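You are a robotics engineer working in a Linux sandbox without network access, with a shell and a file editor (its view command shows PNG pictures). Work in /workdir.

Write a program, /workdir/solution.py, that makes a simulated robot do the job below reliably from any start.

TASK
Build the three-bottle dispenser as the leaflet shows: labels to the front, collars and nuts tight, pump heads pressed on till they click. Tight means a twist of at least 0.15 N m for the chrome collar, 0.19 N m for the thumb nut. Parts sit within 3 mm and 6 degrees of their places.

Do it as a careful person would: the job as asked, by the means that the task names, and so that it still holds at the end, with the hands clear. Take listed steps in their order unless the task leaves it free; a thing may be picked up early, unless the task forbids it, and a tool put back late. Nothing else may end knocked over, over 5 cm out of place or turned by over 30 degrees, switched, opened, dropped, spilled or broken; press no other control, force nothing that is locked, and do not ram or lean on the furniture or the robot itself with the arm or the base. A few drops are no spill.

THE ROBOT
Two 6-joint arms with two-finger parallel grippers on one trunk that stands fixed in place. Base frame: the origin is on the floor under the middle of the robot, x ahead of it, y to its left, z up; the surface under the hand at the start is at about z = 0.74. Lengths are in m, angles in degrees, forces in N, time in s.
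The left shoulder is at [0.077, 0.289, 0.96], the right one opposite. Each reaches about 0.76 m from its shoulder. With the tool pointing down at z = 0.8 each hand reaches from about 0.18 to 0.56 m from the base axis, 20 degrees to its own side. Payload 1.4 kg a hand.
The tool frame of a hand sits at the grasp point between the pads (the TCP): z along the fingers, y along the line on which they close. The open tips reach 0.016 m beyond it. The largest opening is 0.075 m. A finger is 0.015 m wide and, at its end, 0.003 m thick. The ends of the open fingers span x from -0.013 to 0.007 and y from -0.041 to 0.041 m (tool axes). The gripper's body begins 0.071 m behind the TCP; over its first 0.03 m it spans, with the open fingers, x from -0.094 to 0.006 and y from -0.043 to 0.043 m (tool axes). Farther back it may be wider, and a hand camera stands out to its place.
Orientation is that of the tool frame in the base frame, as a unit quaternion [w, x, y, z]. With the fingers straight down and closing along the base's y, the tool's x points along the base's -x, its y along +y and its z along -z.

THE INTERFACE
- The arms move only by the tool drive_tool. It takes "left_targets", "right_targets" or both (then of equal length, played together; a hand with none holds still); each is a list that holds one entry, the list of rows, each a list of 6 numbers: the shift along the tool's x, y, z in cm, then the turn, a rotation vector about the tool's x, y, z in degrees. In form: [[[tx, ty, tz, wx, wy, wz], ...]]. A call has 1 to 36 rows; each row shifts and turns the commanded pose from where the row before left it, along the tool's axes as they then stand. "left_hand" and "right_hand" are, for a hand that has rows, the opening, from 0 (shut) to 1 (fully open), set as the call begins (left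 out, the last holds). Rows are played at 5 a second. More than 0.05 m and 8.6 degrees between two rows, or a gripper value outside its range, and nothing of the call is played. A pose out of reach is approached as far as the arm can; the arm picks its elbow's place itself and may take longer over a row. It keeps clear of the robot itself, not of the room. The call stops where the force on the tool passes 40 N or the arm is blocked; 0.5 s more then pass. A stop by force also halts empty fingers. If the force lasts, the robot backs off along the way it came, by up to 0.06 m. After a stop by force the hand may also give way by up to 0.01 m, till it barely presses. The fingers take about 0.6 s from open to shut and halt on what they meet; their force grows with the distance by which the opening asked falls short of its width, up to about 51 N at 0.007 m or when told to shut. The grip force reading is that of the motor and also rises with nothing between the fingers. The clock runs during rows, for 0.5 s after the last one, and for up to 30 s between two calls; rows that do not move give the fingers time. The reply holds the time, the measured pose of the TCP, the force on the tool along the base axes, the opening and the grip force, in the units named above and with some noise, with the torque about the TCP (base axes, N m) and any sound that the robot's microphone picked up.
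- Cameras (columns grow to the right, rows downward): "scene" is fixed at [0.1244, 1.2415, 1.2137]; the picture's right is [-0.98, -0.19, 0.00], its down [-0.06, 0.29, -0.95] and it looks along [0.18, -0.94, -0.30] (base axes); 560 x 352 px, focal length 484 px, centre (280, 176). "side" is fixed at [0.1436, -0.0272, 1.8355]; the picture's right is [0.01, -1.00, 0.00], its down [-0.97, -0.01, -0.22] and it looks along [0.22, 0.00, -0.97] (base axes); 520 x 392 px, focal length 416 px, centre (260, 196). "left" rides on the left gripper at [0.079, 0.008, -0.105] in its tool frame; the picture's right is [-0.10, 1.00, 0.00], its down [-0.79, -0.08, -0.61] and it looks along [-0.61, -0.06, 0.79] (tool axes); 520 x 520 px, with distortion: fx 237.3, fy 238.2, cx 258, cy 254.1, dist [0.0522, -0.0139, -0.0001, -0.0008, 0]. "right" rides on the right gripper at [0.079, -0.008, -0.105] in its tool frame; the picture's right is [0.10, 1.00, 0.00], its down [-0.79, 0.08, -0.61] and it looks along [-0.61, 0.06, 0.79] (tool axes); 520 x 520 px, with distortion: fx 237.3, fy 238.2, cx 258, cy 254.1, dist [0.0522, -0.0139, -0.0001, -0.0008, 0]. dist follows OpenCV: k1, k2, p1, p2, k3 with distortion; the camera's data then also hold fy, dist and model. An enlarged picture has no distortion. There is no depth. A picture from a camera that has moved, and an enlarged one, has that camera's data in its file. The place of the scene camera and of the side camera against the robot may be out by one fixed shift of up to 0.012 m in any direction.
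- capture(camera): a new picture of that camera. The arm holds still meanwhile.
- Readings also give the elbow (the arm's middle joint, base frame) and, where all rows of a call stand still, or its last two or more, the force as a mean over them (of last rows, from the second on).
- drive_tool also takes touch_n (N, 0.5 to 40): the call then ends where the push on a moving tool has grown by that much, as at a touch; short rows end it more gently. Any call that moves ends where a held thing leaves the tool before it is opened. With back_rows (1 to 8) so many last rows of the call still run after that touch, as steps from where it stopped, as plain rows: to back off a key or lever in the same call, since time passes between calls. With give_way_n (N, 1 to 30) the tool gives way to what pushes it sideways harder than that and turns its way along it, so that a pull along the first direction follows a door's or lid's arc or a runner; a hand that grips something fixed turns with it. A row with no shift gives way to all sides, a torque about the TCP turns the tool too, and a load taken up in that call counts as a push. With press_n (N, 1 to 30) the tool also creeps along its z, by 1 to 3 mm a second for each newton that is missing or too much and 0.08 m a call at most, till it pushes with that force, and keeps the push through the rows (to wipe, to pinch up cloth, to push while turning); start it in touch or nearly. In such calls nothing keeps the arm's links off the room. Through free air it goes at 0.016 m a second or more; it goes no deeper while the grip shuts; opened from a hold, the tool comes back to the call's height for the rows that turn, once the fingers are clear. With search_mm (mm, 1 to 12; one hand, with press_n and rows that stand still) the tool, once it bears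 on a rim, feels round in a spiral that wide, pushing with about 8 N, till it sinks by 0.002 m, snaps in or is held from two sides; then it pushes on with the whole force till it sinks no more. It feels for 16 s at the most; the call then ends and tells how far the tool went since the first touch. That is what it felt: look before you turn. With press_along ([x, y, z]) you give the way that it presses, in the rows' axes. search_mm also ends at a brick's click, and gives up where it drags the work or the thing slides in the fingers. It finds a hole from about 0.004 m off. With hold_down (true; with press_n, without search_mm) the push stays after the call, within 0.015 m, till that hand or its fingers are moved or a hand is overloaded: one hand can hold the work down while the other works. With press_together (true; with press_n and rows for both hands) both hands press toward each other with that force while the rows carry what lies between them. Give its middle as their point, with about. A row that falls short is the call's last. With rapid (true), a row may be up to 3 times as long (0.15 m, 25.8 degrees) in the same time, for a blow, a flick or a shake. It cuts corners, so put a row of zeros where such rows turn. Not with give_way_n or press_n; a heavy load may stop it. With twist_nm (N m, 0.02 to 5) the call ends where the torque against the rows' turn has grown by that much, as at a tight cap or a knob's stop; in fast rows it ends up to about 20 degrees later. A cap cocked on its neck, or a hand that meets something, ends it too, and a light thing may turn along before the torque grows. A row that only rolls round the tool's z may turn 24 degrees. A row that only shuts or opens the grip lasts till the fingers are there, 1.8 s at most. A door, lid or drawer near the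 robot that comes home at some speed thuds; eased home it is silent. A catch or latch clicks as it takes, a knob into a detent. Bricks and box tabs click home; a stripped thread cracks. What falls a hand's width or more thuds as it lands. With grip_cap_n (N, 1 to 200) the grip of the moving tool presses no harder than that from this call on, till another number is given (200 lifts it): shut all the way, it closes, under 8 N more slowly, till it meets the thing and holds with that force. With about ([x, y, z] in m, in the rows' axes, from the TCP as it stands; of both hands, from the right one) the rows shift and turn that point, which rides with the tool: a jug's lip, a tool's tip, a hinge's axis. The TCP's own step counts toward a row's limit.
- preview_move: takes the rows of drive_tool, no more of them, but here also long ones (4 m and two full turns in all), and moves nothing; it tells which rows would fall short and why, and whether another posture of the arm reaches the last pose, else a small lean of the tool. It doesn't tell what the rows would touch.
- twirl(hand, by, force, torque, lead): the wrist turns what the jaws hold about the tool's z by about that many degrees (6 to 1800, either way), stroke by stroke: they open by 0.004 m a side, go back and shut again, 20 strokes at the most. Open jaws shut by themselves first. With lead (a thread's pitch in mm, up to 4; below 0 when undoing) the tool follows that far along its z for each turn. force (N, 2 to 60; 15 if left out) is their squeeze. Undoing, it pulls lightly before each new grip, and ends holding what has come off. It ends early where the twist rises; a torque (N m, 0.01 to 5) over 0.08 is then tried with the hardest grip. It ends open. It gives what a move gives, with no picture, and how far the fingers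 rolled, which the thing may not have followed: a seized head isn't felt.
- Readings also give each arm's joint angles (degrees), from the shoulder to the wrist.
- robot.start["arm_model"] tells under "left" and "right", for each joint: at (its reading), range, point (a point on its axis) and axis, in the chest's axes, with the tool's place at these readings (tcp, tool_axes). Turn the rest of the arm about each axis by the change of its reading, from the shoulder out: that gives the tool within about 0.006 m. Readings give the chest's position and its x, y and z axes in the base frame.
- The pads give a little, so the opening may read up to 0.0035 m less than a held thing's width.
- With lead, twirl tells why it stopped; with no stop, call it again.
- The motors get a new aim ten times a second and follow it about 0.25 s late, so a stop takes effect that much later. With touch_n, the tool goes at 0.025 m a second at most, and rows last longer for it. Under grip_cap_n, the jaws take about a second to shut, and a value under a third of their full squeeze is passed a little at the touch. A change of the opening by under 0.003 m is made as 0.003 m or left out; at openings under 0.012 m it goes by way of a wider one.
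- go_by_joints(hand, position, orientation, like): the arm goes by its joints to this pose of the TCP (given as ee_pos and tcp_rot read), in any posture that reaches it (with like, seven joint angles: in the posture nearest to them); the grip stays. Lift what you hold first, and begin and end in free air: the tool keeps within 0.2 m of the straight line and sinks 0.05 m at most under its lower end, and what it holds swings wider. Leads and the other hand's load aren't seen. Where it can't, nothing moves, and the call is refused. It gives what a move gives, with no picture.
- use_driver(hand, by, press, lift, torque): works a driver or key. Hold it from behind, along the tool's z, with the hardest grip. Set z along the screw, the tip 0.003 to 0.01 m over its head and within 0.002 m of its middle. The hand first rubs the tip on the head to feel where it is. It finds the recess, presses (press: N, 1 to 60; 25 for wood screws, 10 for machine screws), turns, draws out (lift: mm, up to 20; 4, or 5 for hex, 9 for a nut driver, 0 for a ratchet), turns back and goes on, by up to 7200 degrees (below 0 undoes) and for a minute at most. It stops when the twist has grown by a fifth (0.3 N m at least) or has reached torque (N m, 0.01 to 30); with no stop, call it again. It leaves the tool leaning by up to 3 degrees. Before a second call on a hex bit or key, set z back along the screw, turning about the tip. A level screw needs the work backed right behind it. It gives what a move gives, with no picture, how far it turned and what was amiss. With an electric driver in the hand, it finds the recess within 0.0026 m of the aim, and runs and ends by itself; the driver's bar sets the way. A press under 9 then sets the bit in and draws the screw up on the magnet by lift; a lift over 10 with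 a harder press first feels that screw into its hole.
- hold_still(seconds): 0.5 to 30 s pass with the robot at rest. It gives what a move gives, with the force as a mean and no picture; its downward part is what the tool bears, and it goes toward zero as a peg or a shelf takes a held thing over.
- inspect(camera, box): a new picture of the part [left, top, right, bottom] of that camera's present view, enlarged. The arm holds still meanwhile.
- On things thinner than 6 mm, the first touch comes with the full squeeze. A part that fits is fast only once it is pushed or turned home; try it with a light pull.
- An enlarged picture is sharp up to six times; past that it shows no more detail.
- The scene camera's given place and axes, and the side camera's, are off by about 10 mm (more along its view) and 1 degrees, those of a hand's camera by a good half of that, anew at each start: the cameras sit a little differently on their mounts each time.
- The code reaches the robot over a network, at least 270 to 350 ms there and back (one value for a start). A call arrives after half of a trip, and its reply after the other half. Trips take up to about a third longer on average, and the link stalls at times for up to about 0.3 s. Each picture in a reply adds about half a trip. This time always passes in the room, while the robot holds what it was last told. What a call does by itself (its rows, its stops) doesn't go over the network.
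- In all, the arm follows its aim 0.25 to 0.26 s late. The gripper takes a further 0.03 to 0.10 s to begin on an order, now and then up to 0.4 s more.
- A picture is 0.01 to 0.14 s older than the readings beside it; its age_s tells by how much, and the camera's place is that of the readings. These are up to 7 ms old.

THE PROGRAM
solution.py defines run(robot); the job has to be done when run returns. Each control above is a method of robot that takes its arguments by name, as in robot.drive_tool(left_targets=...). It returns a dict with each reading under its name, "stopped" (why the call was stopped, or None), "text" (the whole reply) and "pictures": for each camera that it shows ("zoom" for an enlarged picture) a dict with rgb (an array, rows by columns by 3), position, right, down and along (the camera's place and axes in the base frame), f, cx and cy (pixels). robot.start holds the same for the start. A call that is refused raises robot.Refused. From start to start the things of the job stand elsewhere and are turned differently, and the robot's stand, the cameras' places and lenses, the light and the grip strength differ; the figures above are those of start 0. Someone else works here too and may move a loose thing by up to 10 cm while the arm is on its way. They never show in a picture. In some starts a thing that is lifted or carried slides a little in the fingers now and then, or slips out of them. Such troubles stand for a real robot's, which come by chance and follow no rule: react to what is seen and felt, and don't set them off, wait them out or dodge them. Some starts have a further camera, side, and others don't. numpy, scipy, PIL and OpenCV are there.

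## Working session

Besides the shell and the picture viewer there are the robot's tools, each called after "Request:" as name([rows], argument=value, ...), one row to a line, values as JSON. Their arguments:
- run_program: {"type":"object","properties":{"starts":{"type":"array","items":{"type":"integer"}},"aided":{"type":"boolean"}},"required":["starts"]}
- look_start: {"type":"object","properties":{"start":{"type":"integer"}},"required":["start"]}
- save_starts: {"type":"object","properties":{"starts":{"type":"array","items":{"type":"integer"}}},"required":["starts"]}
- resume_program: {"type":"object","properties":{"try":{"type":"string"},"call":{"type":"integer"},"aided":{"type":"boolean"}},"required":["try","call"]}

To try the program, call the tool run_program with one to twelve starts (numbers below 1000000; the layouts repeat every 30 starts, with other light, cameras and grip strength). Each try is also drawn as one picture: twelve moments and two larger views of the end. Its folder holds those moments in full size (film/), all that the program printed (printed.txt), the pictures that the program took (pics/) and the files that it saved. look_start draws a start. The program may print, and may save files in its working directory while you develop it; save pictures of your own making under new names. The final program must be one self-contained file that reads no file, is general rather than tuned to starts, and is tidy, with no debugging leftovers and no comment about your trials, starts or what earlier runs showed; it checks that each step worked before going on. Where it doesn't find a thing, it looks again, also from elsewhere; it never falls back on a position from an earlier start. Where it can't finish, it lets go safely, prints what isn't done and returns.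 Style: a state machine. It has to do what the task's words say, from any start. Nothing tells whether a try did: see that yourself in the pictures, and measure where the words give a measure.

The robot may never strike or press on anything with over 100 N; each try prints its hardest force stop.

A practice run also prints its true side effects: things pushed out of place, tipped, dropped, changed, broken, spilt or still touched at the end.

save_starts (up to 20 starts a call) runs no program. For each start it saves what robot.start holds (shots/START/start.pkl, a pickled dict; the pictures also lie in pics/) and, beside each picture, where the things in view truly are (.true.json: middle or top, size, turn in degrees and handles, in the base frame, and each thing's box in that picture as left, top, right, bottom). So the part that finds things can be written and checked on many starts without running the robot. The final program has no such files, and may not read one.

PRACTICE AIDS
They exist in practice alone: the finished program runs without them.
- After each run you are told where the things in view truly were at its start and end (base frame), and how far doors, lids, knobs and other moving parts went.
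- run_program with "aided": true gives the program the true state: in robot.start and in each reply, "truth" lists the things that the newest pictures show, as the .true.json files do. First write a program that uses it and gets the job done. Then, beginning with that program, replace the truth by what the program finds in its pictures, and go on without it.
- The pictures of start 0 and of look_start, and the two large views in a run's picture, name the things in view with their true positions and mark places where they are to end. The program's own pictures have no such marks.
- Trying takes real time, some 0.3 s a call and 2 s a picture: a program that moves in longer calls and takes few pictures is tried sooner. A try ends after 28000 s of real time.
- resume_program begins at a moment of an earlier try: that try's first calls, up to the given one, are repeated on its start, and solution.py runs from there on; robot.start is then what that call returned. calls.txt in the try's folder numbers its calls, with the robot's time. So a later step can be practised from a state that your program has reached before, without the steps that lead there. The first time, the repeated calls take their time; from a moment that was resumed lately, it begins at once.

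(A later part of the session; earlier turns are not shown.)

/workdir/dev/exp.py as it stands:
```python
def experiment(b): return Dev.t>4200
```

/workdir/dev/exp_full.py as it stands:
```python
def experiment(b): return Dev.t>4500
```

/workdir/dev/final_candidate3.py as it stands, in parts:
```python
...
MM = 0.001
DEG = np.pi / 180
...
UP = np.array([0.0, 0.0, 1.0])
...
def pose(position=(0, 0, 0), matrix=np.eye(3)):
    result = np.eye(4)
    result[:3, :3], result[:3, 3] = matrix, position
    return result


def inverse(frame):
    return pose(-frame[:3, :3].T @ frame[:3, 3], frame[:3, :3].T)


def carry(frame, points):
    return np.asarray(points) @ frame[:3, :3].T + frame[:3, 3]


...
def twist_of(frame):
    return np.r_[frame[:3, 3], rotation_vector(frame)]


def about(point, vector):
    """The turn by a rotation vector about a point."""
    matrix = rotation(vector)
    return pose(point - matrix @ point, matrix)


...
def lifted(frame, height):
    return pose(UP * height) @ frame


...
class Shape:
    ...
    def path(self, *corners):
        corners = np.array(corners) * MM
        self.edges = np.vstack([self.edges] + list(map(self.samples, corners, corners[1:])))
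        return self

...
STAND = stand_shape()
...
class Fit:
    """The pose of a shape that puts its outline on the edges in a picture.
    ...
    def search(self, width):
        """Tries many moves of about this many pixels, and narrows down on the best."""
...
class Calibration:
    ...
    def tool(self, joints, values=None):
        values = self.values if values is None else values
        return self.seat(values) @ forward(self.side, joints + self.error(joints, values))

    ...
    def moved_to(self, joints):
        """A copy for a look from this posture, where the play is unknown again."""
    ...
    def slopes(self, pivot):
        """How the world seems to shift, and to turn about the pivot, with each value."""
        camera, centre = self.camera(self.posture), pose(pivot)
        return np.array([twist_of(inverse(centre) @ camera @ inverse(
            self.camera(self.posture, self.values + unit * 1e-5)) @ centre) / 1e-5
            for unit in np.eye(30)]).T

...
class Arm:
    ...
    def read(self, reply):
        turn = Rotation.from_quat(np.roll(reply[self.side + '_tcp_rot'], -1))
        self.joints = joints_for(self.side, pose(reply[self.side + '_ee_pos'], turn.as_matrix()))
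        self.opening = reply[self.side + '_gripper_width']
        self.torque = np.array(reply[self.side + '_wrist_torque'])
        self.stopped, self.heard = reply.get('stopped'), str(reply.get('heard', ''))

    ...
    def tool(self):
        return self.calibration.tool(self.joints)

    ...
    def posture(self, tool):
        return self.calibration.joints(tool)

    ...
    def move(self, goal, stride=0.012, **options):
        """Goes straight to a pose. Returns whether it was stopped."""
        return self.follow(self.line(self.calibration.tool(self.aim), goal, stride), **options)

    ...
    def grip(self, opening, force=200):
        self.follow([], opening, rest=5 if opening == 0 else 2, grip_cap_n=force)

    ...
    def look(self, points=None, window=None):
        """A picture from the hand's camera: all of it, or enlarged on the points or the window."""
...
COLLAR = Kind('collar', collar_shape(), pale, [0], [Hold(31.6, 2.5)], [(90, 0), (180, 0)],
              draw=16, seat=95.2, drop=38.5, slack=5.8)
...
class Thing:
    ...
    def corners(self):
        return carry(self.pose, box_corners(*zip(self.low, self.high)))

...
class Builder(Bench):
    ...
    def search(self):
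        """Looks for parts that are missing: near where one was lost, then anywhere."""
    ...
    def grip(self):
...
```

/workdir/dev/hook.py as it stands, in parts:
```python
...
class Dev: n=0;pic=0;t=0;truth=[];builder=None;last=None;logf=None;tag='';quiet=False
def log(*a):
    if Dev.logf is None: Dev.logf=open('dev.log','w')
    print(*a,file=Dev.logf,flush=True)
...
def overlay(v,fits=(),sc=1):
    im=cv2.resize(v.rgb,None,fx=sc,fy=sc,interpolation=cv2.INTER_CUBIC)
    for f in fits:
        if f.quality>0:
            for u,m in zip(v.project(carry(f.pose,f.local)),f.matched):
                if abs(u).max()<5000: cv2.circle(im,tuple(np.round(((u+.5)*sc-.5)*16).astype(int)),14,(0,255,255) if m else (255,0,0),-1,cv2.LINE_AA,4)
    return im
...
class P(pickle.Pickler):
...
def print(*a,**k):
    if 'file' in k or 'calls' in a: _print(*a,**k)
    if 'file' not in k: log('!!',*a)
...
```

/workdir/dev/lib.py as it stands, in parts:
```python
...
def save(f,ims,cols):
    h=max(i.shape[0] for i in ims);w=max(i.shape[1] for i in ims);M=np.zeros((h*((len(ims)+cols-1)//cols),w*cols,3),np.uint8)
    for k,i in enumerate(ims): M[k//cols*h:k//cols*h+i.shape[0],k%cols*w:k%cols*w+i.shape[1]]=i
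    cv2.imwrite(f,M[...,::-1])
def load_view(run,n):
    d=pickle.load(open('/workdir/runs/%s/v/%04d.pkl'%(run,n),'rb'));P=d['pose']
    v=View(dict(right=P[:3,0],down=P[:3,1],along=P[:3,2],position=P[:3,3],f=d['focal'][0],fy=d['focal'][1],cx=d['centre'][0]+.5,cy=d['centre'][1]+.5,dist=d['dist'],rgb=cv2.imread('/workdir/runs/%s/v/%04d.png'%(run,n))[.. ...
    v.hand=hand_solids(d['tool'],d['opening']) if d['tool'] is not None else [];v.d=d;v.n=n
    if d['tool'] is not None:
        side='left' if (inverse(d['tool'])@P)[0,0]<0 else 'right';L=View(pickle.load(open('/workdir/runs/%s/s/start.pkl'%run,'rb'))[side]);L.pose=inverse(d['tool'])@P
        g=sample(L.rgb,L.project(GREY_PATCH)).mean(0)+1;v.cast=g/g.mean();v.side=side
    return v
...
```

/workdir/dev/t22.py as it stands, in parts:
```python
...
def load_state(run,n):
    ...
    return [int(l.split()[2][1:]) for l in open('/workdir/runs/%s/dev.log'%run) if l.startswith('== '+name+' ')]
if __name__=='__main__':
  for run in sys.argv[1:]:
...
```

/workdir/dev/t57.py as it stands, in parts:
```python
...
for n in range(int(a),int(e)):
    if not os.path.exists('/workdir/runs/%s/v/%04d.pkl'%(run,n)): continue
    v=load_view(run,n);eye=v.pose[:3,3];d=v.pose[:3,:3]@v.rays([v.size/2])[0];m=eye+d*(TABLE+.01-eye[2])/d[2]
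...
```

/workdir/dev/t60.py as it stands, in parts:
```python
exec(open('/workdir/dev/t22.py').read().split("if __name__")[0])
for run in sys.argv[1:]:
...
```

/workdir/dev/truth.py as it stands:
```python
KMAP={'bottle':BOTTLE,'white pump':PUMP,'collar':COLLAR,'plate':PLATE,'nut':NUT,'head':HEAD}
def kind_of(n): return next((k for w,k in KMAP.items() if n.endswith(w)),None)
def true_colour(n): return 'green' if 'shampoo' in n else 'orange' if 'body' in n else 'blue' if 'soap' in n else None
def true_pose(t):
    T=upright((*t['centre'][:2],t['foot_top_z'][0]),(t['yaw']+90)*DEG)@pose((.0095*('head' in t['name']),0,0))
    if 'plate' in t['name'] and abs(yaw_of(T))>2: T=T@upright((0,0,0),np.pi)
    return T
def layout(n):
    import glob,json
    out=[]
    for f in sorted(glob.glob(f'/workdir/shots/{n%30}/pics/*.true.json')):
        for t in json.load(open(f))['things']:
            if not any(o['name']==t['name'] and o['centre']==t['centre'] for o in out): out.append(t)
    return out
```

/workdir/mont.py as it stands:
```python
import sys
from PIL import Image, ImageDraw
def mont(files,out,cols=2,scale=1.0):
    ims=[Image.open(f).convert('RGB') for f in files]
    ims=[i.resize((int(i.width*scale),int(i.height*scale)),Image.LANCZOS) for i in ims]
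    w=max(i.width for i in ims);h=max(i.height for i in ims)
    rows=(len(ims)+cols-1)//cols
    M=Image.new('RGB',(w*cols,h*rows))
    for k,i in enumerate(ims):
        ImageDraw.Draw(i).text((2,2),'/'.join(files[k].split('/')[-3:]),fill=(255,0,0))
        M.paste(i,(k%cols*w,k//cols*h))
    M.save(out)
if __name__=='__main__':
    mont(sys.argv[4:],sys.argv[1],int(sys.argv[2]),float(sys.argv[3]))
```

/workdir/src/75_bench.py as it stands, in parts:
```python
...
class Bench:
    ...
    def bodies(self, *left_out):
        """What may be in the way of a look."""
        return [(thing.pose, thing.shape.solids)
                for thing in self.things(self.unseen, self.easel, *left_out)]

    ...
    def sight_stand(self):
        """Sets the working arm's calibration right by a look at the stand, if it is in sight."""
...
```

```bash
cd /workdir; cat > /tmp/t.py <<'EOF'
exec(open('/workdir/dev/t22.py').read().split("if __name__")[0])
run='033_start72'
for n in (241,244):
    b=load_state(run,n);a=b.arm
    c=a.calibration.moved_to(a.joints);S=c.slopes(b.plan.goal[:3,3]);print(n,a.side,np.sqrt(np.diag(S@c.covariance@S.T))/np.repeat([MM,DEG],3))
u=np.r_[[DEG]*12,[MM]*3,[DEG]*3,[MM]*3,[DEG]*3,[DEG]*6]
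print((c.values/u).reshape(5,6));print((np.sqrt(np.diag(c.covariance))/u).reshape(5,6))
for n in list(range(30,54))+list(range(165,270)):
    import os
    if os.path.exists('/workdir/runs/%s/v/%04d.pkl'%(run,n)):
        d=pickle.load(open('/workdir/runs/%s/v/%04d.pkl'%(run,n),'rb'))
        if n in (32,34,37,40,43,46,49,52,169,189,209,235,241,244,268): print(n,a.posture(d['tool'])/DEG, d.keys() if n==32 else '')
EOF
python3 /tmp/t.py; grep -n "def lookouts" -A42 src/*.py | cut -d- -f3-; sed -n '240,246p' runs/033_start72/calls.txt | cut -c1-400
```

```text
241 right [1.84 1.69 1.18 0.25 0.23 0.31]
244 right [1.9  1.68 1.18 0.27 0.27 0.29]
[[-0.08  0.05  0.38  4.5   2.23 -0.49]
 [ 0.    0.04  0.01  0.05 -0.03  0.  ]
 [ 4.38 29.6  -3.39  0.02 -0.73 -0.76]
 [-1.87  1.04  3.41  0.29  0.07 -0.19]
 [-0.   -0.   -0.    0.   -0.   -0.  ]]
[[0.95 0.52 0.51 0.31 0.17 0.22]
 [0.   0.03 0.08 0.19 0.5  0.  ]
 [1.05 1.21 1.7  0.25 0.26 0.96]
 [0.4  0.27 0.34 0.1  0.16 0.14]
 [0.22 0.1  0.1  0.2  0.2  0.2 ]]
32 [25.06 22.35 77.67 60.43 -6.67  5.87] dict_keys(['pose', 'focal', 'centre', 'dist', 'tool', 'opening', 'truth', 'state', 'fits'])
34 [46.57 31.77 73.17 52.48 -5.75  0.36] 
37 [ 19.33  41.14  60.85  62.79 -42.31 -91.12] 
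40 [ 60.12  46.29  47.97  69.16   1.66 -64.02] 
43 [ 46.95   1.78 125.37   9.5   -5.94 -20.38] 
46 [ 50.75   3.84 122.69  17.63  18.13  48.12] 
49 [33.92 36.69 59.99 67.17 -4.8  58.37] 
52 [62.7  31.17 79.57 65.77 27.68 99.68] 
169 [49.98 42.39 58.13 45.76 -0.8   5.04] 
189 [44.92 38.07 63.69 51.82 -2.97  1.4 ] 
209 [42.17 30.13 75.01 53.27 12.36 40.5 ] 
235 [50.45 41.44 67.61 36.62 -0.09  4.99] 
241 [50.6  43.31 73.44 28.85  0.11  5.15] 
244 [ 44.77  59.57  42.75  60.88 -30.23 -68.35] 
268 [ 45.    62.57  35.45  67.2  -30.63 -72.53] 
src/60_world.py:275:def lookouts(arm, target, things, reach=0.3, pitch=40, seed=0):
    """Clear poses of the tool from which its camera sees the target."""
    random, found = np.random.default_rng(seed), []
    heading = np.arctan2(*(target - SHOULDERS[arm.side])[1::-1])
    for _ in range(300):
        azimuth, lean, roll, ahead, aside = random.uniform(
            (-85, 0, -15, 0, -15), (85, pitch, 15, 18, 15)) * DEG
        tool = viewpoint(target, hand_axes(heading + azimuth, lean, roll), ahead, aside,
                         reach + random.uniform(-0.04, 0.04))
        if (strain(arm.posture(tool)) < 0.7
                and crowding(carry(tool, OPEN_HAND), things, 10 * MM) < 0.2):
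            found.append(tool)
    return found


def varied(arm, tools, count):
    """Some of these poses: a middling one, then those with the most unlike postures."""
    if not tools:
        return []
    postures = np.array([arm.posture(tool) for tool in tools])
    chosen = [np.linalg.norm(postures - postures.mean(0), axis=1).argmin()]
    while len(chosen) < min(count, len(tools)):
        chosen.append(np.linalg.norm(postures[:, None] - postures[chosen], axis=2).min(1).argmax())
    return [tools[index] for index in chosen[:1] + sorted(chosen[1:], key=lambda i: postures[i, 5])]
240 550.8 s drive_tool
241 551.2 s inspect
242 555.6 s drive_tool
243 560.8 s drive_tool
244 561.1 s inspect
245 567.2 s drive_tool
246 572.5 s drive_tool
```

```bash
cd /workdir; cat > /tmp/t.py <<'EOF'
exec(open('/workdir/dev/t22.py').read().split("if __name__")[0])
run='033_start72';ims=[]
for n in (244,253,268):
    b=load_state(run,n);v=load_view(run,n);t=b.plan.thing;a=b.arm
    z=[x for x in v.d['truth'] if 'collar' in x['name'] and x['centre'][2]>.8][0]['centre'][2]
    t.pose=lifted(b.plan.goal,z-.842)
    c=a.calibration.moved_to(a.joints);S=c.slopes(t.pose[:3,3])
    if n==244:print((S[:,24:]*DEG/np.repeat([MM,DEG],3)[:,None]).T, v.pose[:3,:3].T)
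    for j in range(6):
      best=None
      for amt in np.arange(-6,6.1,.5):
        tw=S[:,24+j]*amt*DEG;g=pose(tw[:3])@about(t.pose[:3,3],tw[3:])@t.pose
        f=Fit(v,t.shape,g,np.array([1,1,1,0,0,0])*MM,b.bodies(t,*b.built))
        if best is None or f.quality>best[0]:best=(f.quality,amt,f.twist[:3]/MM if f.quality else 0,(f.pose-t.pose)[:3,3]/MM)
      print(n,'j',j+1,best)
EOF
python3 /tmp/t.py
```

```text
[[ 7.03 -6.05  0.09  0.01  0.   -1.  ]
 [ 1.39  1.45  8.91  0.69 -0.72  0.01]
 [ 3.09  3.04  4.93  0.69 -0.72  0.01]
 [ 3.17  3.06  0.53  0.69 -0.72  0.01]
 [-2.31  2.14  0.82  0.7   0.68  0.2 ]
 [ 0.76  0.26 -0.03  0.19 -0.46  0.87]] [[-0.86 -0.5  -0.08]
 [-0.26  0.3   0.92]
 [-0.44  0.81 -0.39]]
244 j 1 (np.float64(0.7424242424242424), np.float64(4.5), array([1.09, 0.78, 0.69]), array([ 32.74, -26.44,   1.08]))
244 j 2 (np.float64(0.6138613861386139), np.float64(1.5), array([-2.63, -0.65,  0.17]), array([-0.54,  1.52, 13.54]))
244 j 3 (np.float64(0.631578947368421), np.float64(5.5), array([ 0.28, -0.61, -1.83]), array([17.3 , 16.12, 25.3 ]))
244 j 4 (np.float64(0.4925373134328358), np.float64(6.0), array([-0.96, -0.54, -0.23]), array([18.08, 17.84,  2.95]))
244 j 5 (np.float64(0.5647058823529412), np.float64(5.5), array([-0.51, -0.75, -0.03]), array([-13.2 ,  11.02,   4.49]))
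244 j 6 (np.float64(0.43010752688172044), np.float64(-5.0), array([0.63, 0.13, 0.43]), array([-3.15, -1.18,  0.57]))
253 j 1 (np.float64(0.7313432835820896), np.float64(4.5), array([ 0.64,  0.78, -0.69]), array([ 32.29, -26.45,  -0.3 ]))
253 j 2 (np.float64(0.8235294117647058), np.float64(4.0), array([-1.3 , -0.47,  0.55]), array([ 4.38,  5.41, 36.18]))
253 j 3 (np.float64(0.5789473684210527), np.float64(5.5), array([-0.6 , -0.43, -0.24]), array([16.66, 16.46, 26.93]))
253 j 4 (np.float64(0.4583333333333333), np.float64(5.0), array([0.96, 0.62, 0.53]), array([16.95, 15.99,  3.22]))
253 j 5 (np.float64(0.5542168674698795), np.float64(6.0), array([-1.2 , -0.83, -0.16]), array([-15.15,  12.14,   4.88]))
253 j 6 (np.float64(0.3695652173913043), np.float64(-4.5), array([-0.19,  0.52,  1.56]), array([-3.62, -0.68,  1.68]))
268 j 1 (np.float64(0.6440677966101694), np.float64(4.5), array([-1.44,  0.1 ,  0.57]), array([ 30.21, -27.13,   0.97]))
268 j 2 (np.float64(0.6), np.float64(4.5), array([-0.05,  0.17,  0.51]), array([ 6.48,  6.99, 40.61]))
268 j 3 (np.float64(0.5476190476190477), np.float64(5.0), array([ 1.43,  0.19, -0.71]), array([16.4 , 15.02, 23.38]))
268 j 4 (np.float64(0.45121951219512196), np.float64(4.0), array([ 1.65,  0.22, -1.57]), array([14.88, 13.09,  0.17]))
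268 j 5 (np.float64(0.38235294117647056), np.float64(-5.0), array([ 0.3 , -0.86,  0.75]), array([ 12.43, -12.34,  -3.2 ]))
268 j 6 (np.float64(0.35454545454545455), np.float64(5.0), array([ 0.23, -0.67, -2.06]), array([ 4.43,  1.24, -2.15]))
```

```bash
cd /workdir; cat > /tmp/t.py <<'EOF'
exec(open('/workdir/dev/t22.py').read().split("if __name__")[0])
run='033_start72';ims=[]
for n in (241,244,247,253,256,265,268,285):
    b=load_state(run,n);v=load_view(run,n);t=b.plan.thing;a=b.arm
    z=[x for x in v.d['truth'] if 'collar' in x['name'] and x['centre'][2]>.8][0]['centre'][2]
    t.pose=lifted(b.plan.goal,z-.842)
    fs=[Fit(v,t.shape,pose(v.pose[:3,:3]@np.array([x,y,0])*MM)@t.pose,np.array([3,3,3,0,0,0])*MM,[]) for x in (-12,-6,0) for y in (-5,0)]
    f=max(fs,key=lambda f:f.quality)
    print(n,f.quality,(f.pose-t.pose)[:3,3]/MM,'in tool',carry(inverse(a.tool),f.pose[:3,3])/MM,'exp',carry(inverse(a.tool),t.pose[:3,3])/MM, a.joints/DEG)
    ims.append(overlay(v,[f],.6))
save('/tmp/m.png',ims,4)
EOF
python3 /tmp/t.py; cat dev/hook.py | sed -n 1,70p
```

```text
241 0.9032258064516129 [ 0.35  0.38 -2.11] in tool [ 4.11  0.23 21.05] exp [ 3.52  0.2  18.97] [50.6  43.31 73.44 28.85  0.11  5.15]
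244 0.8990825688073395 [14.14 -3.24  0.76] in tool [ 9.16 -5.7  10.73] exp [ 1.58  5.71 15.58] [ 44.77  59.57  42.75  60.88 -30.23 -68.35]
247 0.9166666666666666 [13.83 -2.96  1.17] in tool [ 8.21 -5.46 10.84] exp [ 1.23  5.81 15.88] [ 44.66  59.65  42.84  60.78 -30.41 -68.28]
253 0.8807339449541285 [14.79 -4.65  0.6 ] in tool [10.9  -5.62 11.92] exp [ 1.89  5.74 17.41] [ 44.65  59.33  43.29  60.55 -30.42 -68.54]
256 0.8611111111111112 [13.88 -4.05  1.23] in tool [ 9.87 -5.6  12.43] exp [ 2.01  5.22 18.07] [ 44.66  59.79  42.46  61.3  -30.38 -68.56]
265 0.8715596330275229 [14.41 -3.75  0.3 ] in tool [11.   -5.81 15.8 ] exp [ 2.72  5.61 20.57] [ 44.6   59.84  42.24  61.47 -30.34 -68.54]
268 0.7818181818181819 [15.06 -3.24  1.16] in tool [17.1  -6.52 18.46] exp [ 8.63  5.05 24.2 ] [ 45.    62.57  35.45  67.2  -30.63 -72.53]
285 0.44660194174757284 [9.48 0.54 0.08] in tool [ 8.04 -6.65 21.38] exp [ 4.81  2.1  23.18] [ 44.75  60.46  39.76  64.39 -30.45 -69.28]

# ============================== DEV HOOK ==============================
import pickle,io,os,sys,time,traceback,json
np.set_printoptions(precision=1,suppress=True,linewidth=200)
exec(open('/workdir/dev/truth.py').read())
U6=np.r_[[MM]*3,[DEG]*3]
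class Dev: n=0;pic=0;t=0;truth=[];builder=None;last=None;logf=None;tag='';quiet=False
def log(*a):
    if Dev.logf is None: Dev.logf=open('dev.log','w')
    print(*a,file=Dev.logf,flush=True)
class Spy:
    def __init__(s,robot): s.r=robot;s.start=robot.start;s.Refused=robot.Refused;s.note(robot.start)
    def note(s,r):
        Dev.t=r.get('time',Dev.t)
        if 'truth' in r: Dev.truth=r['truth']
    def __getattr__(s,name):
        def call(**kw):
            r=getattr(s.r,name)(**kw);Dev.n+=1;s.note(r)
            if 'left_ee_pos' in r:
                Dev.last=r
                h=kw.get('hand') or ('left' if 'left_targets' in kw else 'right')
                rows=np.array(kw.get(h+'_targets',[[[0]*6]])[0])
                extra=' '.join('%s=%.3g'%(k.split('_')[0] if 'hand' not in k else 'open',v) for k,v in kw.items() if 'targets' not in k and isinstance(v,(int,float)))
                new={k:v for k,v in r.items() if k not in('stopped','time','text','pictures','truth','chest position','chest axes') and not k.startswith(('left','right','stopped'))}
                odd=[l for l in r['text'].split('\n') if l.split(':')[0] not in r and l.strip()]
                log(' #%d %.0fs %s n%d'%(Dev.n,Dev.t,h[0],len(rows)),rows[:,:3].sum(0)*10,extra,'F',np.array(r.get(h+'_mean force',r[h+'_force'])),'T',r[h+'_wrist_torque'],'w%.1f f%.0f'%(r[h+'_gripper_width']*1e3,r[h+'_finger_force']),(r['stopped'] or '').split(';')[0].replace(' (%s hand)'%h,'')[8:],new or '',' / '.join(odd)[:300])
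            return r
        return call
def shape_name(sh):
    for k in KMAP.values():
        if k.shape is sh: return k.name
    return next(k for k,v in globals().items() if v is sh)
def overlay(v,fits=(),sc=1):
    im=cv2.resize(v.rgb,None,fx=sc,fy=sc,interpolation=cv2.INTER_CUBIC)
    for f in fits:
        if f.quality>0:
            for u,m in zip(v.project(carry(f.pose,f.local)),f.matched):
                if abs(u).max()<5000: cv2.circle(im,tuple(np.round(((u+.5)*sc-.5)*16).astype(int)),14,(0,255,255) if m else (255,0,0),-1,cv2.LINE_AA,4)
    return im
_view=View.__init__
def _v(s,p): _view(s,p);s.n=Dev.n;s.fits=[]
View.__init__=_v
_look=Arm.look
def _l(s,*a,**k):
    v=_look(s,*a,**k);os.makedirs('v',exist_ok=True);cv2.imwrite('v/%04d.png'%v.n,v.rgb[...,::-1]);dumpview(v);return v
Arm.look=_l
def dumpview(v):
    pickle.dump(dict(pose=v.pose,focal=v.focal,centre=v.centre,dist=v.dist,tool=v.hand[0][0] if v.hand else None,opening=np.linalg.norm(v.hand[1][0][:3,3]-v.hand[2][0][:3,3]) if v.hand else 0,truth=Dev.truth,state=Dev.tag,
        fits=[dict(shape=shape_name(f.shape),guess=f.guess,spread=f.spread,pivot=f.pivot,pose=f.pose,quality=f.quality,others=[(T,next((shape_name(t.shape) for t in Dev.builder.things() if t.shape.solids is s),None)) for T,s in f.others]) for f in v.fits]),open('v/%04d.pkl'%v.n,'wb'))
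def versus_truth(name,T):
    c=[(np.linalg.norm(true_pose(t)[:3,3]-T[:3,3]),i) for i,t in enumerate(Dev.truth) if (kind_of(t['name']) or Dev).__dict__.get('name')==name]
    if not c or min(c)[0]>.03: return ''
    t=Dev.truth[min(c)[1]];P=true_pose(t)
    return 'vs truth %s yaw %.0f (tilt %s)'%((T[:3,3]-P[:3,3])/MM,wrap(yaw_of(T)-yaw_of(P))/DEG if name in('bottle','head','plate') else 0,t['tilt'])
_fit=Fit.__init__
def _f(s,view,*a,**k):
    _fit(s,view,*a,**k)
    if Dev.quiet: return
    if sys._getframe(1).f_code.co_name=='fit_after':
        Dev.slides+=1
        if Dev.slides==1: Dev.best=s.quality
        elif s.quality<Dev.best+.07: return
        else: Dev.best=s.quality-.07+1e-3;log('  slide:')
    view.fits.append(s);name=shape_name(s.shape);st=Dev.builder.stand
    log('  v%d %s q%.2f n%d sh%.2f d'%(view.n,name,s.quality,s.count,s.share),getattr(s,'twist',np.zeros(6))/U6,'at',carry(inverse(st.pose),s.pose[:3,3])/MM if st else '','tilt%.1f yaw%.1f'%(tilt_of(s.pose)/DEG,yaw_of(s.pose)/DEG),versus_truth(name,s.pose))
    os.makedirs('v',exist_ok=True);cv2.imwrite('v/%04d.jpg'%view.n,overlay(view,view.fits)[...,::-1]);dumpview(view)
Fit.__init__=_f
_tips=Calibration.learn_fingertips
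def _t(s,v,o):
    ok=_tips(s,v,o);log('  tips',ok,carry(inverse(step(s.values[s.MOUNT]))@inverse(s.mount),FINGERTIP)/MM);return ok
```

```bash
cd /workdir; cat > dev/t61.py <<'EOF'
# swing-back fits per screwed part: RUN..
import sys,re,numpy as np
for run in sys.argv[1:]:
    st='';P=[];ap=''
    for l in open('/workdir/runs/%s/dev.log'%run):
        if l.startswith('== '):
            st=l.split()[1]
            if st=='approach':ap=' '.join(l.split()[5:8])
            if st=='unhand':P.append((ap,[]))
        elif st in('screw','tighten') and l.startswith('  v') and 'STAND' not in l:
            q=float(re.search(r' q([\d.]+)',l)[1]);d=np.array(re.search(r'd \[(.*?)\]',l)[1].split(),float);P[-1][1].append((q,np.hypot(*d[:2])))
    print(run[-10:],' | '.join('%s q%.2f d%.1f'%(a.replace('collar','c').replace('nut','n').replace(' right','R').replace(' left','L'),*np.median(v,0)) for a,v in P if v))
EOF
python3 dev/t61.py $(ls runs | grep "^02[8]\|^03[023]")
```

```text
28_start15 c 62R q0.91 d2.5 | c 0R q0.93 d2.9 | c -62R q0.89 d3.2 | n 116R q0.96 d2.1 | n 116L q0.96 d2.8 | n -116R q0.94 d1.9 | n -116R q0.95 d1.2
28_start17 c 62R q0.92 d2.7 | c 0R q0.92 d2.0 | c -62R q0.89 d2.1 | n 116L q0.98 d1.2 | n -116R q0.94 d0.2
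028_start2 c 62L q0.91 d1.7 | c 0R q0.92 d2.7 | c -62R q0.92 d2.7 | n 116L q0.98 d0.4 | n -116R q0.95 d3.2 | n -116R q0.99 d3.2
028_start3 c 62R q0.91 d4.5 | c 0R q0.88 d2.6 | c -62R q0.89 d0.5 | n 116L q0.91 d1.2 | n -116R q0.94 d0.4
30_start18 c 62R q0.91 d2.8 | c 0R q0.89 d2.7 | c -62R q0.87 d1.7 | n 116L q0.94 d0.7 | n -116R q0.94 d2.2
30_start19 c 62L q0.92 d1.8 | c 0R q0.91 d1.3 | c -62R q0.91 d3.7 | n 116L q0.95 d0.9 | n -116R q0.96 d2.9
30_start35 c 62R q0.90 d2.3 | c 0R q0.91 d3.2 | c -62R q0.90 d3.2 | n 116L q0.93 d1.1 | n -116R q0.95 d1.8
30_start41 c 62R q0.86 d1.5 | c 0R q0.91 d3.1 | c -62R q0.91 d2.7 | n 116L q0.97 d1.1 | n -116R q0.91 d3.0
32_start60 c 62R q0.90 d2.1 | c 0R q0.89 d3.3 | c -62R q0.89 d2.3 | n 116L q0.94 d0.2 | n -116R q0.93 d0.4
32_start62 c 62R q0.95 d0.9 | c 0R q0.94 d1.1 | c -62R q0.90 d2.2
32_start63 c 62R q0.92 d1.8 | c 0R q0.89 d2.7 | c -62R q0.90 d1.6 | n 116L q0.94 d0.4 | n 116L q0.94 d1.0 | n -116R q0.93 d0.8
32_start66 c 62R q0.87 d3.2 | c 62L q0.93 d0.4 | c 0R q0.88 d1.0 | c -62R q0.89 d1.5 | c -62R q0.89 d1.8 | n 116L q0.93 d1.2 | n -116R q0.92 d1.8
32_start67 c 62R q0.91 d3.2 | c 0R q0.91 d3.1 | c -62R q0.87 d2.5 | n 116L q0.97 d0.9 | n -116R q0.94 d2.5
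32_start69 c 62L q0.92 d3.0 | c 0R q0.89 d1.5 | c -62R q0.92 d1.1 | n 116L q0.93 d1.9 | n -116R q0.94 d1.7
32_start70 c 62R q0.88 d2.5 | c 0R q0.90 d1.4 | c -62R q0.87 d1.9 | n 116L q0.93 d0.7 | n -116R q0.94 d1.6
32_start74 c 62L q0.89 d1.9 | c 0R q0.94 d2.2 | c -62R q0.91 d4.7 | n 116L q0.93 d0.7 | n -116R q0.94 d2.8
33_start61 c 62L q0.87 d2.3 | c 0R q0.88 d2.9 | c -62R q0.90 d2.1 | n 116L q0.94 d0.9 | n 116L q0.90 d1.5 | n -116R q0.95 d2.7
33_start62 c 62L q0.91 d2.0 | c 0R q0.93 d1.1 | c -62R q0.91 d2.3 | n 116L q0.99 d1.1 | n -116R q0.95 d2.4
33_start64 c 62L q0.87 d3.0 | c 0R q0.92 d3.2 | c -62R q0.92 d3.6 | n 116L q0.91 d0.9 | n -116R q0.93 d2.4
33_start65 c 62R q0.91 d2.9 | c 0R q0.92 d3.5 | c -62R q0.92 d2.8 | n 116L q0.93 d0.8 | n -116R q0.95 d2.1
33_start68 c 62R q0.92 d0.7 | c 0R q0.90 d2.0 | c -62R q0.90 d1.8 | n 116L q0.95 d0.4 | n -116R q0.94 d2.3 | n -116R q0.95 d2.2
33_start71 c 62R q0.90 d0.9 | c 0R q0.92 d1.6 | c -62R q0.92 d3.5 | n 116L q0.96 d0.9 | n -116R q0.94 d2.4 | n -116R q0.93 d2.2
33_start72 c 62R q0.39 d0.9 | c 62R q0.40 d4.3
33_start75 c 62R q0.96 d1.9 | c 0R q0.93 d2.3 | c -62R q0.92 d2.9 | n 116R q0.98 d1.4 | n -116R q0.95 d2.5
```

```bash
cd /workdir; sed -n 70,140p dev/hook.py; cat build.py; sed -n '/^== screw @285/,$p' runs/033_start72/dev.log | grep "^== \|^!!" | grep -v "screw @\|== search" | cut -c1-100 | head -70
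```

```text
    ok=_tips(s,v,o);log('  tips',ok,carry(inverse(step(s.values[s.MOUNT]))@inverse(s.mount),FINGERTIP)/MM);return ok
Calibration.learn_fingertips=_t
class P(pickle.Pickler):
    def persistent_id(s,o):
        if isinstance(o,Spy): return 'robot'
        if isinstance(o,Shape): return 'shape:'+shape_name(o)
        if isinstance(o,View): return 'view:'+('left' if o is Dev.builder.arms[0].lens else 'right' if o is Dev.builder.arms[1].lens else '')
        if o is FINGERTIPS: return 'g:FINGERTIPS'
        if isinstance(o,Hold): return next('hold:%s.%d'%(k.name.upper(),(k.holds+PINCHES[k]).index(o)) for k in KINDS if o in k.holds+PINCHES[k])
        if isinstance(o,Kind): return 'g:'+o.name.upper()
        if isinstance(o,type) and globals().get(o.__name__) is o and o.__module__==Builder.__module__: return 'g:'+o.__name__
def restore(f,robot,n):
    st=pickle.load(open(os.path.dirname(f)+'/start.pkl','rb'))
    class Un(pickle.Unpickler):
        def persistent_load(s,i):
            if i=='robot':return robot
            k,v=i.split(':')
            if k=='view':return View(st[v]) if v else None
            if k=='hold':K=globals()[v.split('.')[0]];return (K.holds+PINCHES[K])[int(v.split('.')[1])]
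            if k=='shape':return globals()[v] if v.isupper() else globals()[v.upper()].shape
            return globals()[v]
    return Un(open(f,'rb')).load(),st
_spot=spot_parts
def spot_parts(scan,*a):
    Dev.quiet=True
    try: r=_spot(scan,*a)
    finally: Dev.quiet=False
    if r: log('  v%d found'%scan.view.n,[(t.kind.name,t.colour or '',round(t.merit),(t.pose[:2,3]/MM).round().tolist(),round(tilt_of(t.pose)/DEG)) for t in r])
    return r
_check=Bench.check_load
def _c(s,*a):
    Dev.slides=0
    return _check(s,*a)
Bench.check_load=_c
_print=print
def print(*a,**k):
    if 'file' in k or 'calls' in a: _print(*a,**k)
    if 'file' not in k: log('!!',*a)
def run(robot):
    robot=Spy(robot);os.makedirs('s',exist_ok=True)
    if RESUME:
        b,st=restore('/workdir/runs/%s/s/%04d.pkl'%RESUME,robot,RESUME[1]);Dev.n=RESUME[1]
    else: b=Builder(robot);st={h:robot.start['pictures'][h] for h in SHOULDERS}
    pickle.dump(st,open('s/start.pkl','wb'));Dev.builder=b;t0=time.time()
    try:
        while b.state:
            with open('s/%04d.pkl'%Dev.n,'wb') as f:P(f).dump(b)
            j=b.job;Dev.tag=str(b.state)
            log('== %s @%d %.0fs real%.0f'%(b.state,Dev.n,Dev.t,time.time()-t0),*((j.kind.name,round(j.along*1e3)) if j else ()),*(('%s pitch/roll %s az%.0f'%(b.plan.arm.side,b.plan.hold.leans[b.plan.row]/DEG,AZIMUTHS[b.plan.column]/DEG),'seat' if b.plan.seated else 'STOPOVER','cost%.1f'%b.plan.cost) if b.state=='approach' else ()))
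            if experiment(b): break
            b.advance()
    except Exception: log(traceback.format_exc());print(traceback.format_exc()[-600:])
    print('calls',Dev.n,'time',Dev.t,'real %.0f'%(time.time()-t0))
import glob,sys
src='\n\n\n'.join(open(f).read().strip('\n') for f in sorted(glob.glob('/workdir/src/*.py')))+'\n'
if sys.argv[1:2]!=['final']:
    r=(sys.argv[1],int(sys.argv[2])) if len(sys.argv)>2 else None
    src+='RESUME=%r\n'%(r,)+open('/workdir/dev/hook.py').read()+open('/workdir/dev/exp.py').read()
compile(src,'solution.py','exec');open('/workdir/solution.py','w').write(src);print(len(src.split('\n')),'lines')
!! screw: the fingers came off the collar
== recover @286 686s real885 collar 62
== check_stand @288 690s real890 collar 62
== choose @598 2419s real2965 collar 62
== approach @598 2419s real2970 collar 62 right pitch/roll [30.  0.] az0 seat cost5.0
== grip @600 2442s real2979 collar 62
== lift @603 2448s real2983 collar 62
== bring @605 2450s real2985 collar 62
== align @606 2457s real2993 collar 62
== insert @611 2460s real2998 collar 62
== align @620 2497s real3081 collar 62
== insert @632 2508s real3111 collar 62
== align @641 2543s real3210 collar 62
== insert @653 2555s real3249 collar 62
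!! insert: the collar does not go down
== recover @660 2587s real3355 collar 62
== bring @662 2589s real3363 collar 62
== align @663 2592s real3372 collar 62
== insert @675 2604s real3411 collar 62
== align @682 2636s real3509 collar 62
== insert @694 2653s real3567 collar 62
== unhand @696 2656s real3576 collar 62
== tighten @699 2666s real3605 collar 62
!! screw: the fingers came off the collar
== recover @717 2701s real3676 collar 62
== check_stand @719 2704s real3684 collar 62
== choose @1008 4334s real5594 collar 62
!! calls 1008 time 4334.5 real 5594
```

```bash
cd /workdir; cp dev/exp.py dev/exp_full.py; cat > dev/exp.py <<'EOF'
def wide(b):
    a=b.arm;t=b.plan.thing;v=a.look(t.corners()*1.0+np.array([[-.01,-.01,0],[.01,.01,0]]*4)[:len(t.corners())])
    Dev.quiet=True
    g=lifted(b.plan.goal,.0056)
    f=max((Fit(v,t.shape,pose(v.pose[:3,:3]@np.array([x,y,0])*MM)@g,np.array([3,3,1,0,0,0])*MM,[]) for x in (-12,-6,0,6) for y in (-5,0)),key=lambda f:f.quality)
    Dev.quiet=False
    log('  WIDE q%.2f'%f.quality,(f.pose-g)[:3,3]/MM,'ik',a.joints/DEG,'read',Dev.last and Dev.last['right_joint angles'],Dev.last and Dev.last['right_elbow'])
def experiment(b):
    a=b.arm;r=b.robot;w=b.winding
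    log(r.start['right_joint angles'],a.joints/DEG)
    wide(b)
    r.hold_still(seconds=2);wide(b)
    for c in ('scene','side'):
        try: cv2.imwrite(c+'_x.png',r.capture(camera=c)['pictures'][c]['rgb'][...,::-1])
        except Exception as e: log(e)
    a.grip(.07);wide(b)
    a.move(lifted(a.tool,.04));wide(b)
    for az in (100,85,70,45,70,85,100,116):
        a.move(w.tool(b.plan.goal[:3,3]+UP*.045,az*DEG));log('az',az);wide(b)
    b.sight_stand()
    return True
EOF
python3 build.py 033_start72 244
```

```text
2394 lines
```

Request:
resume_program(try="033_start72", call=244, aided=true)

```text
start 72: the program ran to its end; ended at 595 s after 26 calls; force stops 0; side effects: none; picture: runs/034_start72/film.png
truly, at the start (base frame, m): square shampoo bottle middle [0.309, 0.365, 0.789], turned -53.0 degrees; white pump middle [0.55, -0.202, 0.795], turned -90.0 degrees; square body wash bottle middle [0.317, 0.451, 0.789], turned -126.0 degrees; white pump middle [0.55, -0.25, 0.795], turned -90.0 degrees; square hand soap bottle middle [0.366, 0.257, 0.789], turned 46.0 degrees; white pump middle [0.55, -0.298, 0.795], turned -90.0 degrees; locking plate middle [0.532, 0.348, 0.754], turned -91.0 degrees; chrome collar middle [0.414, -0.133, 0.747], turned -110.0 degrees; pump head middle [0.338, -0.178, 0.75], turned -51.0 degrees; chrome collar middle [0.478, -0.239, 0.747], turned -123.0 degrees; pump head middle [0.372, -0.255, 0.75], turned -95.0 degrees; chrome collar middle [0.394, -0.368, 0.747], turned -71.0 degrees; pump head middle [0.401, -0.309, 0.75], turned -89.0 degrees; thumb nut middle [0.332, -0.092, 0.747], turned 116.0 degrees; thumb nut middle [0.296, -0.311, 0.747], turned -72.0 degrees; dispenser stand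 middle [0.42, 0.05, 0.795], turned -90.0 degrees
truly, at the end (base frame, m): square shampoo bottle middle [0.42, 0.112, 0.795], turned -91.0 degrees; white pump middle [0.421, 0.052, 0.825], turned -106.0 degrees; square body wash bottle middle [0.42, 0.051, 0.795], turned -90.0 degrees; white pump middle [0.422, -0.013, 0.825], turned -136.0 degrees; square hand soap bottle middle [0.421, -0.013, 0.795], turned -90.0 degrees; white pump middle [0.42, 0.112, 0.825], turned -90.0 degrees; locking plate middle [0.532, 0.348, 0.754], turned -91.0 degrees; chrome collar middle [0.42, 0.112, 0.848], turned 156.0 degrees; pump head middle [0.338, -0.178, 0.75], turned -51.0 degrees; chrome collar middle [0.478, -0.239, 0.747], turned -123.0 degrees; pump head middle [0.372, -0.255, 0.75], turned -95.0 degrees; chrome collar middle [0.394, -0.368, 0.747], turned -71.0 degrees; pump head middle [0.401, -0.309, 0.75], turned -89.0 degrees; thumb nut middle [0.332, -0.092, 0.747], turned 116.0 degrees; thumb nut middle [0.296, -0.311, 0.747], turned -72.0 degrees; dispenser stand middle [0.42, 0.05, 0.795], turned -90.0 degrees
calls 270 time 593.4 real 36
```

```bash
cd /workdir; cut -c1-220 runs/034_start72/dev.log; ls runs/034_start72; python3 mont.py /tmp/m.png 2 1.5 runs/034_start72/*_x.png
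```

```text
== screw @244 561s real0 collar 62
[44.8, 59.3, 0.0, 43.2, 60.6, 59.8, -68.3] [ 44.8  59.6  42.8  60.9 -30.2 -68.3]
  WIDE q0.86 [13.6 -2.8  0.8] ik [ 44.8  59.5  42.9  60.8 -30.2 -68.3] read None None
 #246 565s r n1 [0 0 0] seconds=2 F [-2.6 -2.4 -0.1] T [-0.03, -0.03, 0.01] w44.1 f0   
  WIDE q0.86 [13.6 -2.8  0.8] ik [ 44.8  59.5  43.   60.8 -30.2 -68.4] read [44.8, 59.3, 0.0, 43.2, 60.6, 59.8, -68.3] [0.2348, -0.126, 1.095]
 #250 568s r n2 [0. 0. 0.] grip=200 open=0.933 F [-2.1 -1.9 -0.3] T [-0.03, 0.0, -0.03] w69.9 f0   
  WIDE q0.84 [13.6 -2.4  0.5] ik [ 44.8  59.4  43.   61.2 -30.3 -68.4] read [44.8, 59.3, 0.0, 43.2, 61.1, 59.7, -68.3] [0.2348, -0.126, 1.095]
 #252 571s r n6 [-19.5  -5.2 -31.4]  F [-1.3 -1.1 -0.2] T [0.04, -0.01, 0.0] w69.9 f0   
  WIDE q0.80 [18.1 -3.   4. ] ik [ 44.7  60.1  34.4  69.1 -30.2 -68.2] read [44.8, 60.1, 0.0, 33.7, 68.9, 59.8, -68.2] [0.2369, -0.1248, 1.092]
 #254 574s r n6 [-3.9  4.5 -4.1]  F [2.8 2.2 0.4] T [0.0, 0.03, 0.0] w69.9 f0   
az 100
  WIDE q0.84 [ 8.5 -2.5  2.2] ik [ 45.5  51.3  50.7  54.7 -27.1 -50.6] read [45.5, 51.2, 0.0, 50.9, 54.5, 62.9, -50.6] [0.218, -0.1391, 1.1249]
 #256 576s r n5 [-0.9  2.  -0.5]  F [2.7 2.  0.3] T [-0.04, 0.01, 0.02] w69.9 f0   
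az 85
  WIDE q0.83 [-0.2  0.9  0.6] ik [ 46.4  46.2  60.3  44.5 -21.2 -34.4] read [46.4, 46.2, 0.0, 60.4, 44.5, 68.8, -34.4] [0.205, -0.147, 1.1431]
 #258 579s r n5 [-0.5  2.3  0.1]  F [2.8 2.  0.2] T [0.0, -0.01, 0.01] w69.9 f0   
az 70
  WIDE q0.75 [-1.1  0.1  1. ] ik [ 47.9  42.9  66.7  37.4 -13.7 -19.3] read [47.9, 42.9, 0.0, 66.8, 37.3, 76.3, -19.3] [0.1941, -0.152, 1.1529]
 #260 582s r n7 [-0.2  3.7  0.9]  F [2.1 2.4 0.3] T [0.01, 0.04, 0.0] w69.9 f0   
az 45
  WIDE q0.80 [-0.6 -0.1  1.2] ik [50.4 41.7 69.2 34.5 -0.5  4.6] read [50.4, 41.6, 0.0, 69.2, 34.5, 89.5, 4.6] [0.185, -0.1488, 1.1573]
 #262 585s r n8 [-0.1 -3.8 -0.7]  F [-2.2 -1.9 -0.2] T [-0.03, -0.05, -0.05] w69.9 f0   
az 70
  WIDE q0.77 [ 0.2 -1.3 -0.4] ik [ 47.9  42.6  66.4  36.7 -12.9 -18.6] read [48.0, 42.4, 0.0, 66.7, 36.4, 77.2, -18.5] [0.1928, -0.153, 1.1552]
 #264 588s r n6 [ 0.4 -2.3  0. ]  F [-2.  -1.7 -0.2] T [0.03, 0.02, -0.01] w69.9 f0   
az 85
  WIDE q0.86 [ 1.2 -1.1 -1. ] ik [ 46.5  45.4  61.2  42.8 -20.4 -33.7] read [46.5, 45.2, 0.0, 61.5, 42.6, 69.7, -33.6] [0.2031, -0.1502, 1.1459]
 #266 591s r n6 [ 0.7 -2.1  0.5]  F [-2.6 -2.6 -0.6] T [-0.02, -0.02, -0.03] w69.9 f0   
az 100
  WIDE q0.84 [ 8.7 -2.4  0.1] ik [ 45.5  50.9  50.5  54.1 -26.  -49.9] read [45.6, 50.8, 0.0, 50.7, 53.9, 64.1, -49.8] [0.2172, -0.1401, 1.1269]
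 #268 593s r n6 [2.3 1.4 0.7]  F [-3.  -2.  -0.4] T [0.02, -0.01, -0.01] w69.9 f0   
az 116
  WIDE q0.40 [17.3  0.4 -2. ] ik [ 44.7  59.3  34.1  70.  -30.2 -67.8] read [44.7, 59.2, 0.0, 34.4, 69.7, 59.8, -67.7] [0.2351, -0.1259, 1.0949]
  v270 STAND q0.27 n25 sh0.25 d [-1.  -0.6 -0.5 -0.1  0.1  0. ] at [-1.  -0.6 -0.5] tilt0.2 yaw-0.7 
!! calls 270 time 593.4 real 36
calls.txt
dev.log
film
film.png
pics
printed.txt
s
scene_x.png
side_x.png
solution.py
v
```

View /tmp/m.png

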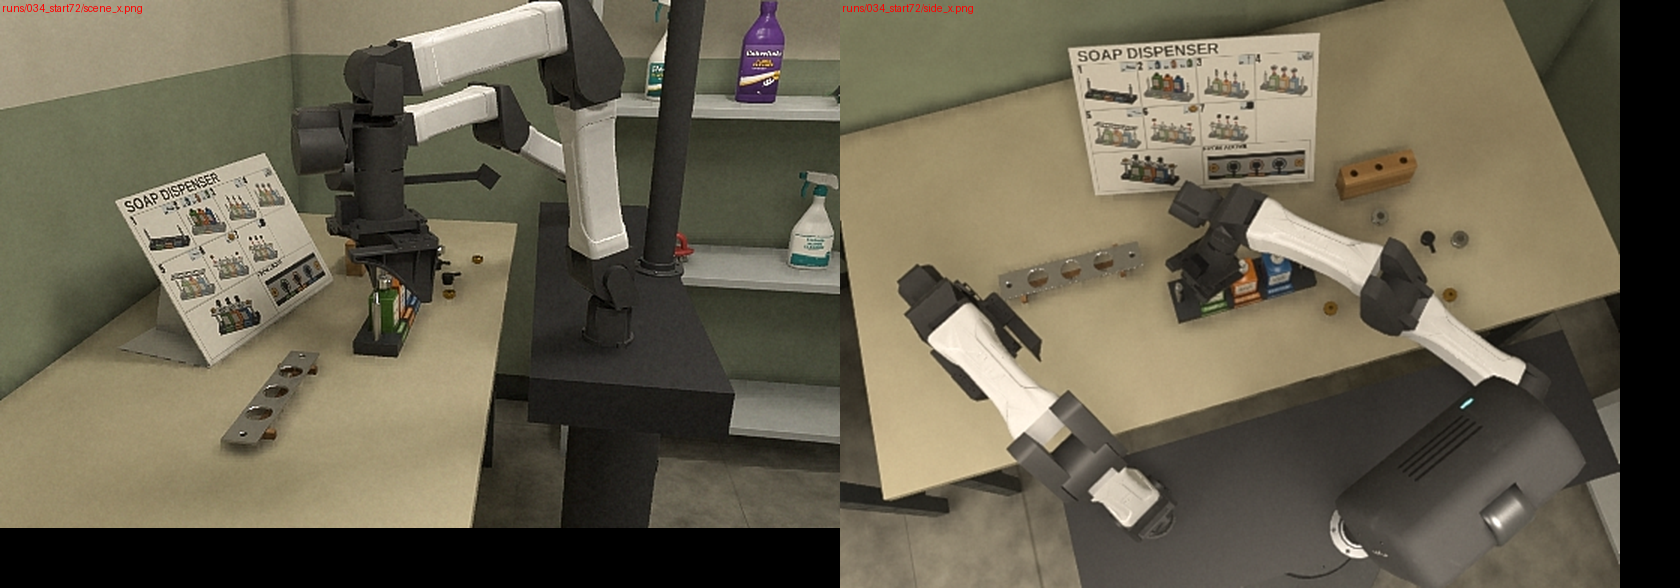

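```bash
cd /workdir; cat > /tmp/t.py <<'EOF'
exec(open('/workdir/dev/t22.py').read().split("if __name__")[0])
run='034_start72';b=load_state(run,244);a=b.arm;ims=[]
print(a.calibration.values[24:]/DEG,a.calibration.posture/DEG)
for n in (261,263,265,267,269):
    v=load_view(run,n);g=lifted(b.plan.goal,.0056);f=Fit(v,COLLAR.shape,g,np.array([.01,.01,.01,0,0,0])*MM,[]);ims.append(overlay(v,[f],.8))
v=load_view(run,270);a.joints=a.posture(v.d['tool'])
fs=[Fit(v,STAND,pose((x*MM,y*MM,0))@b.stand.pose,np.array([5*MM]*3+[2*DEG]*3),b.bodies(b.stand)) for x in (0,10,20,30) for y in (-15,-5,5)]
f=max(fs,key=lambda f:f.quality);print(f.quality,f.count,twist_of(inverse(pose(b.stand.pose[:3,3]))@f.pose@inverse(b.stand.pose)@pose(b.stand.pose[:3,3]))/np.repeat([MM,DEG],3))
c=a.calibration.moved_to(a.joints);print((c.slopes(b.stand.pose[:3,3])[:,24:]*DEG/np.repeat([MM,DEG],3)[:,None]).T)
ims.append(overlay(v,[f],.8));save('/tmp/m.png',ims,3)
EOF
python3 /tmp/t.py
```

```text
[-0.1  -0.07 -0.03  0.   -0.03 -0.09] [50.49 41.51 67.57 36.44  0.05  5.05]
0.7821782178217822 79 [21.12 -5.37 -0.05  3.02  0.67 -0.06]
[[ 5.95 -6.    0.07  0.01  0.   -1.  ]
 [ 2.68  2.67  8.13  0.69 -0.72  0.01]
 [ 4.39  4.27  4.16  0.69 -0.72  0.01]
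 [ 4.96  4.77 -0.17  0.69 -0.72  0.01]
 [-3.77  3.89  0.08  0.71  0.68  0.2 ]
 [ 2.77  0.76 -0.22  0.19 -0.46  0.87]]
```

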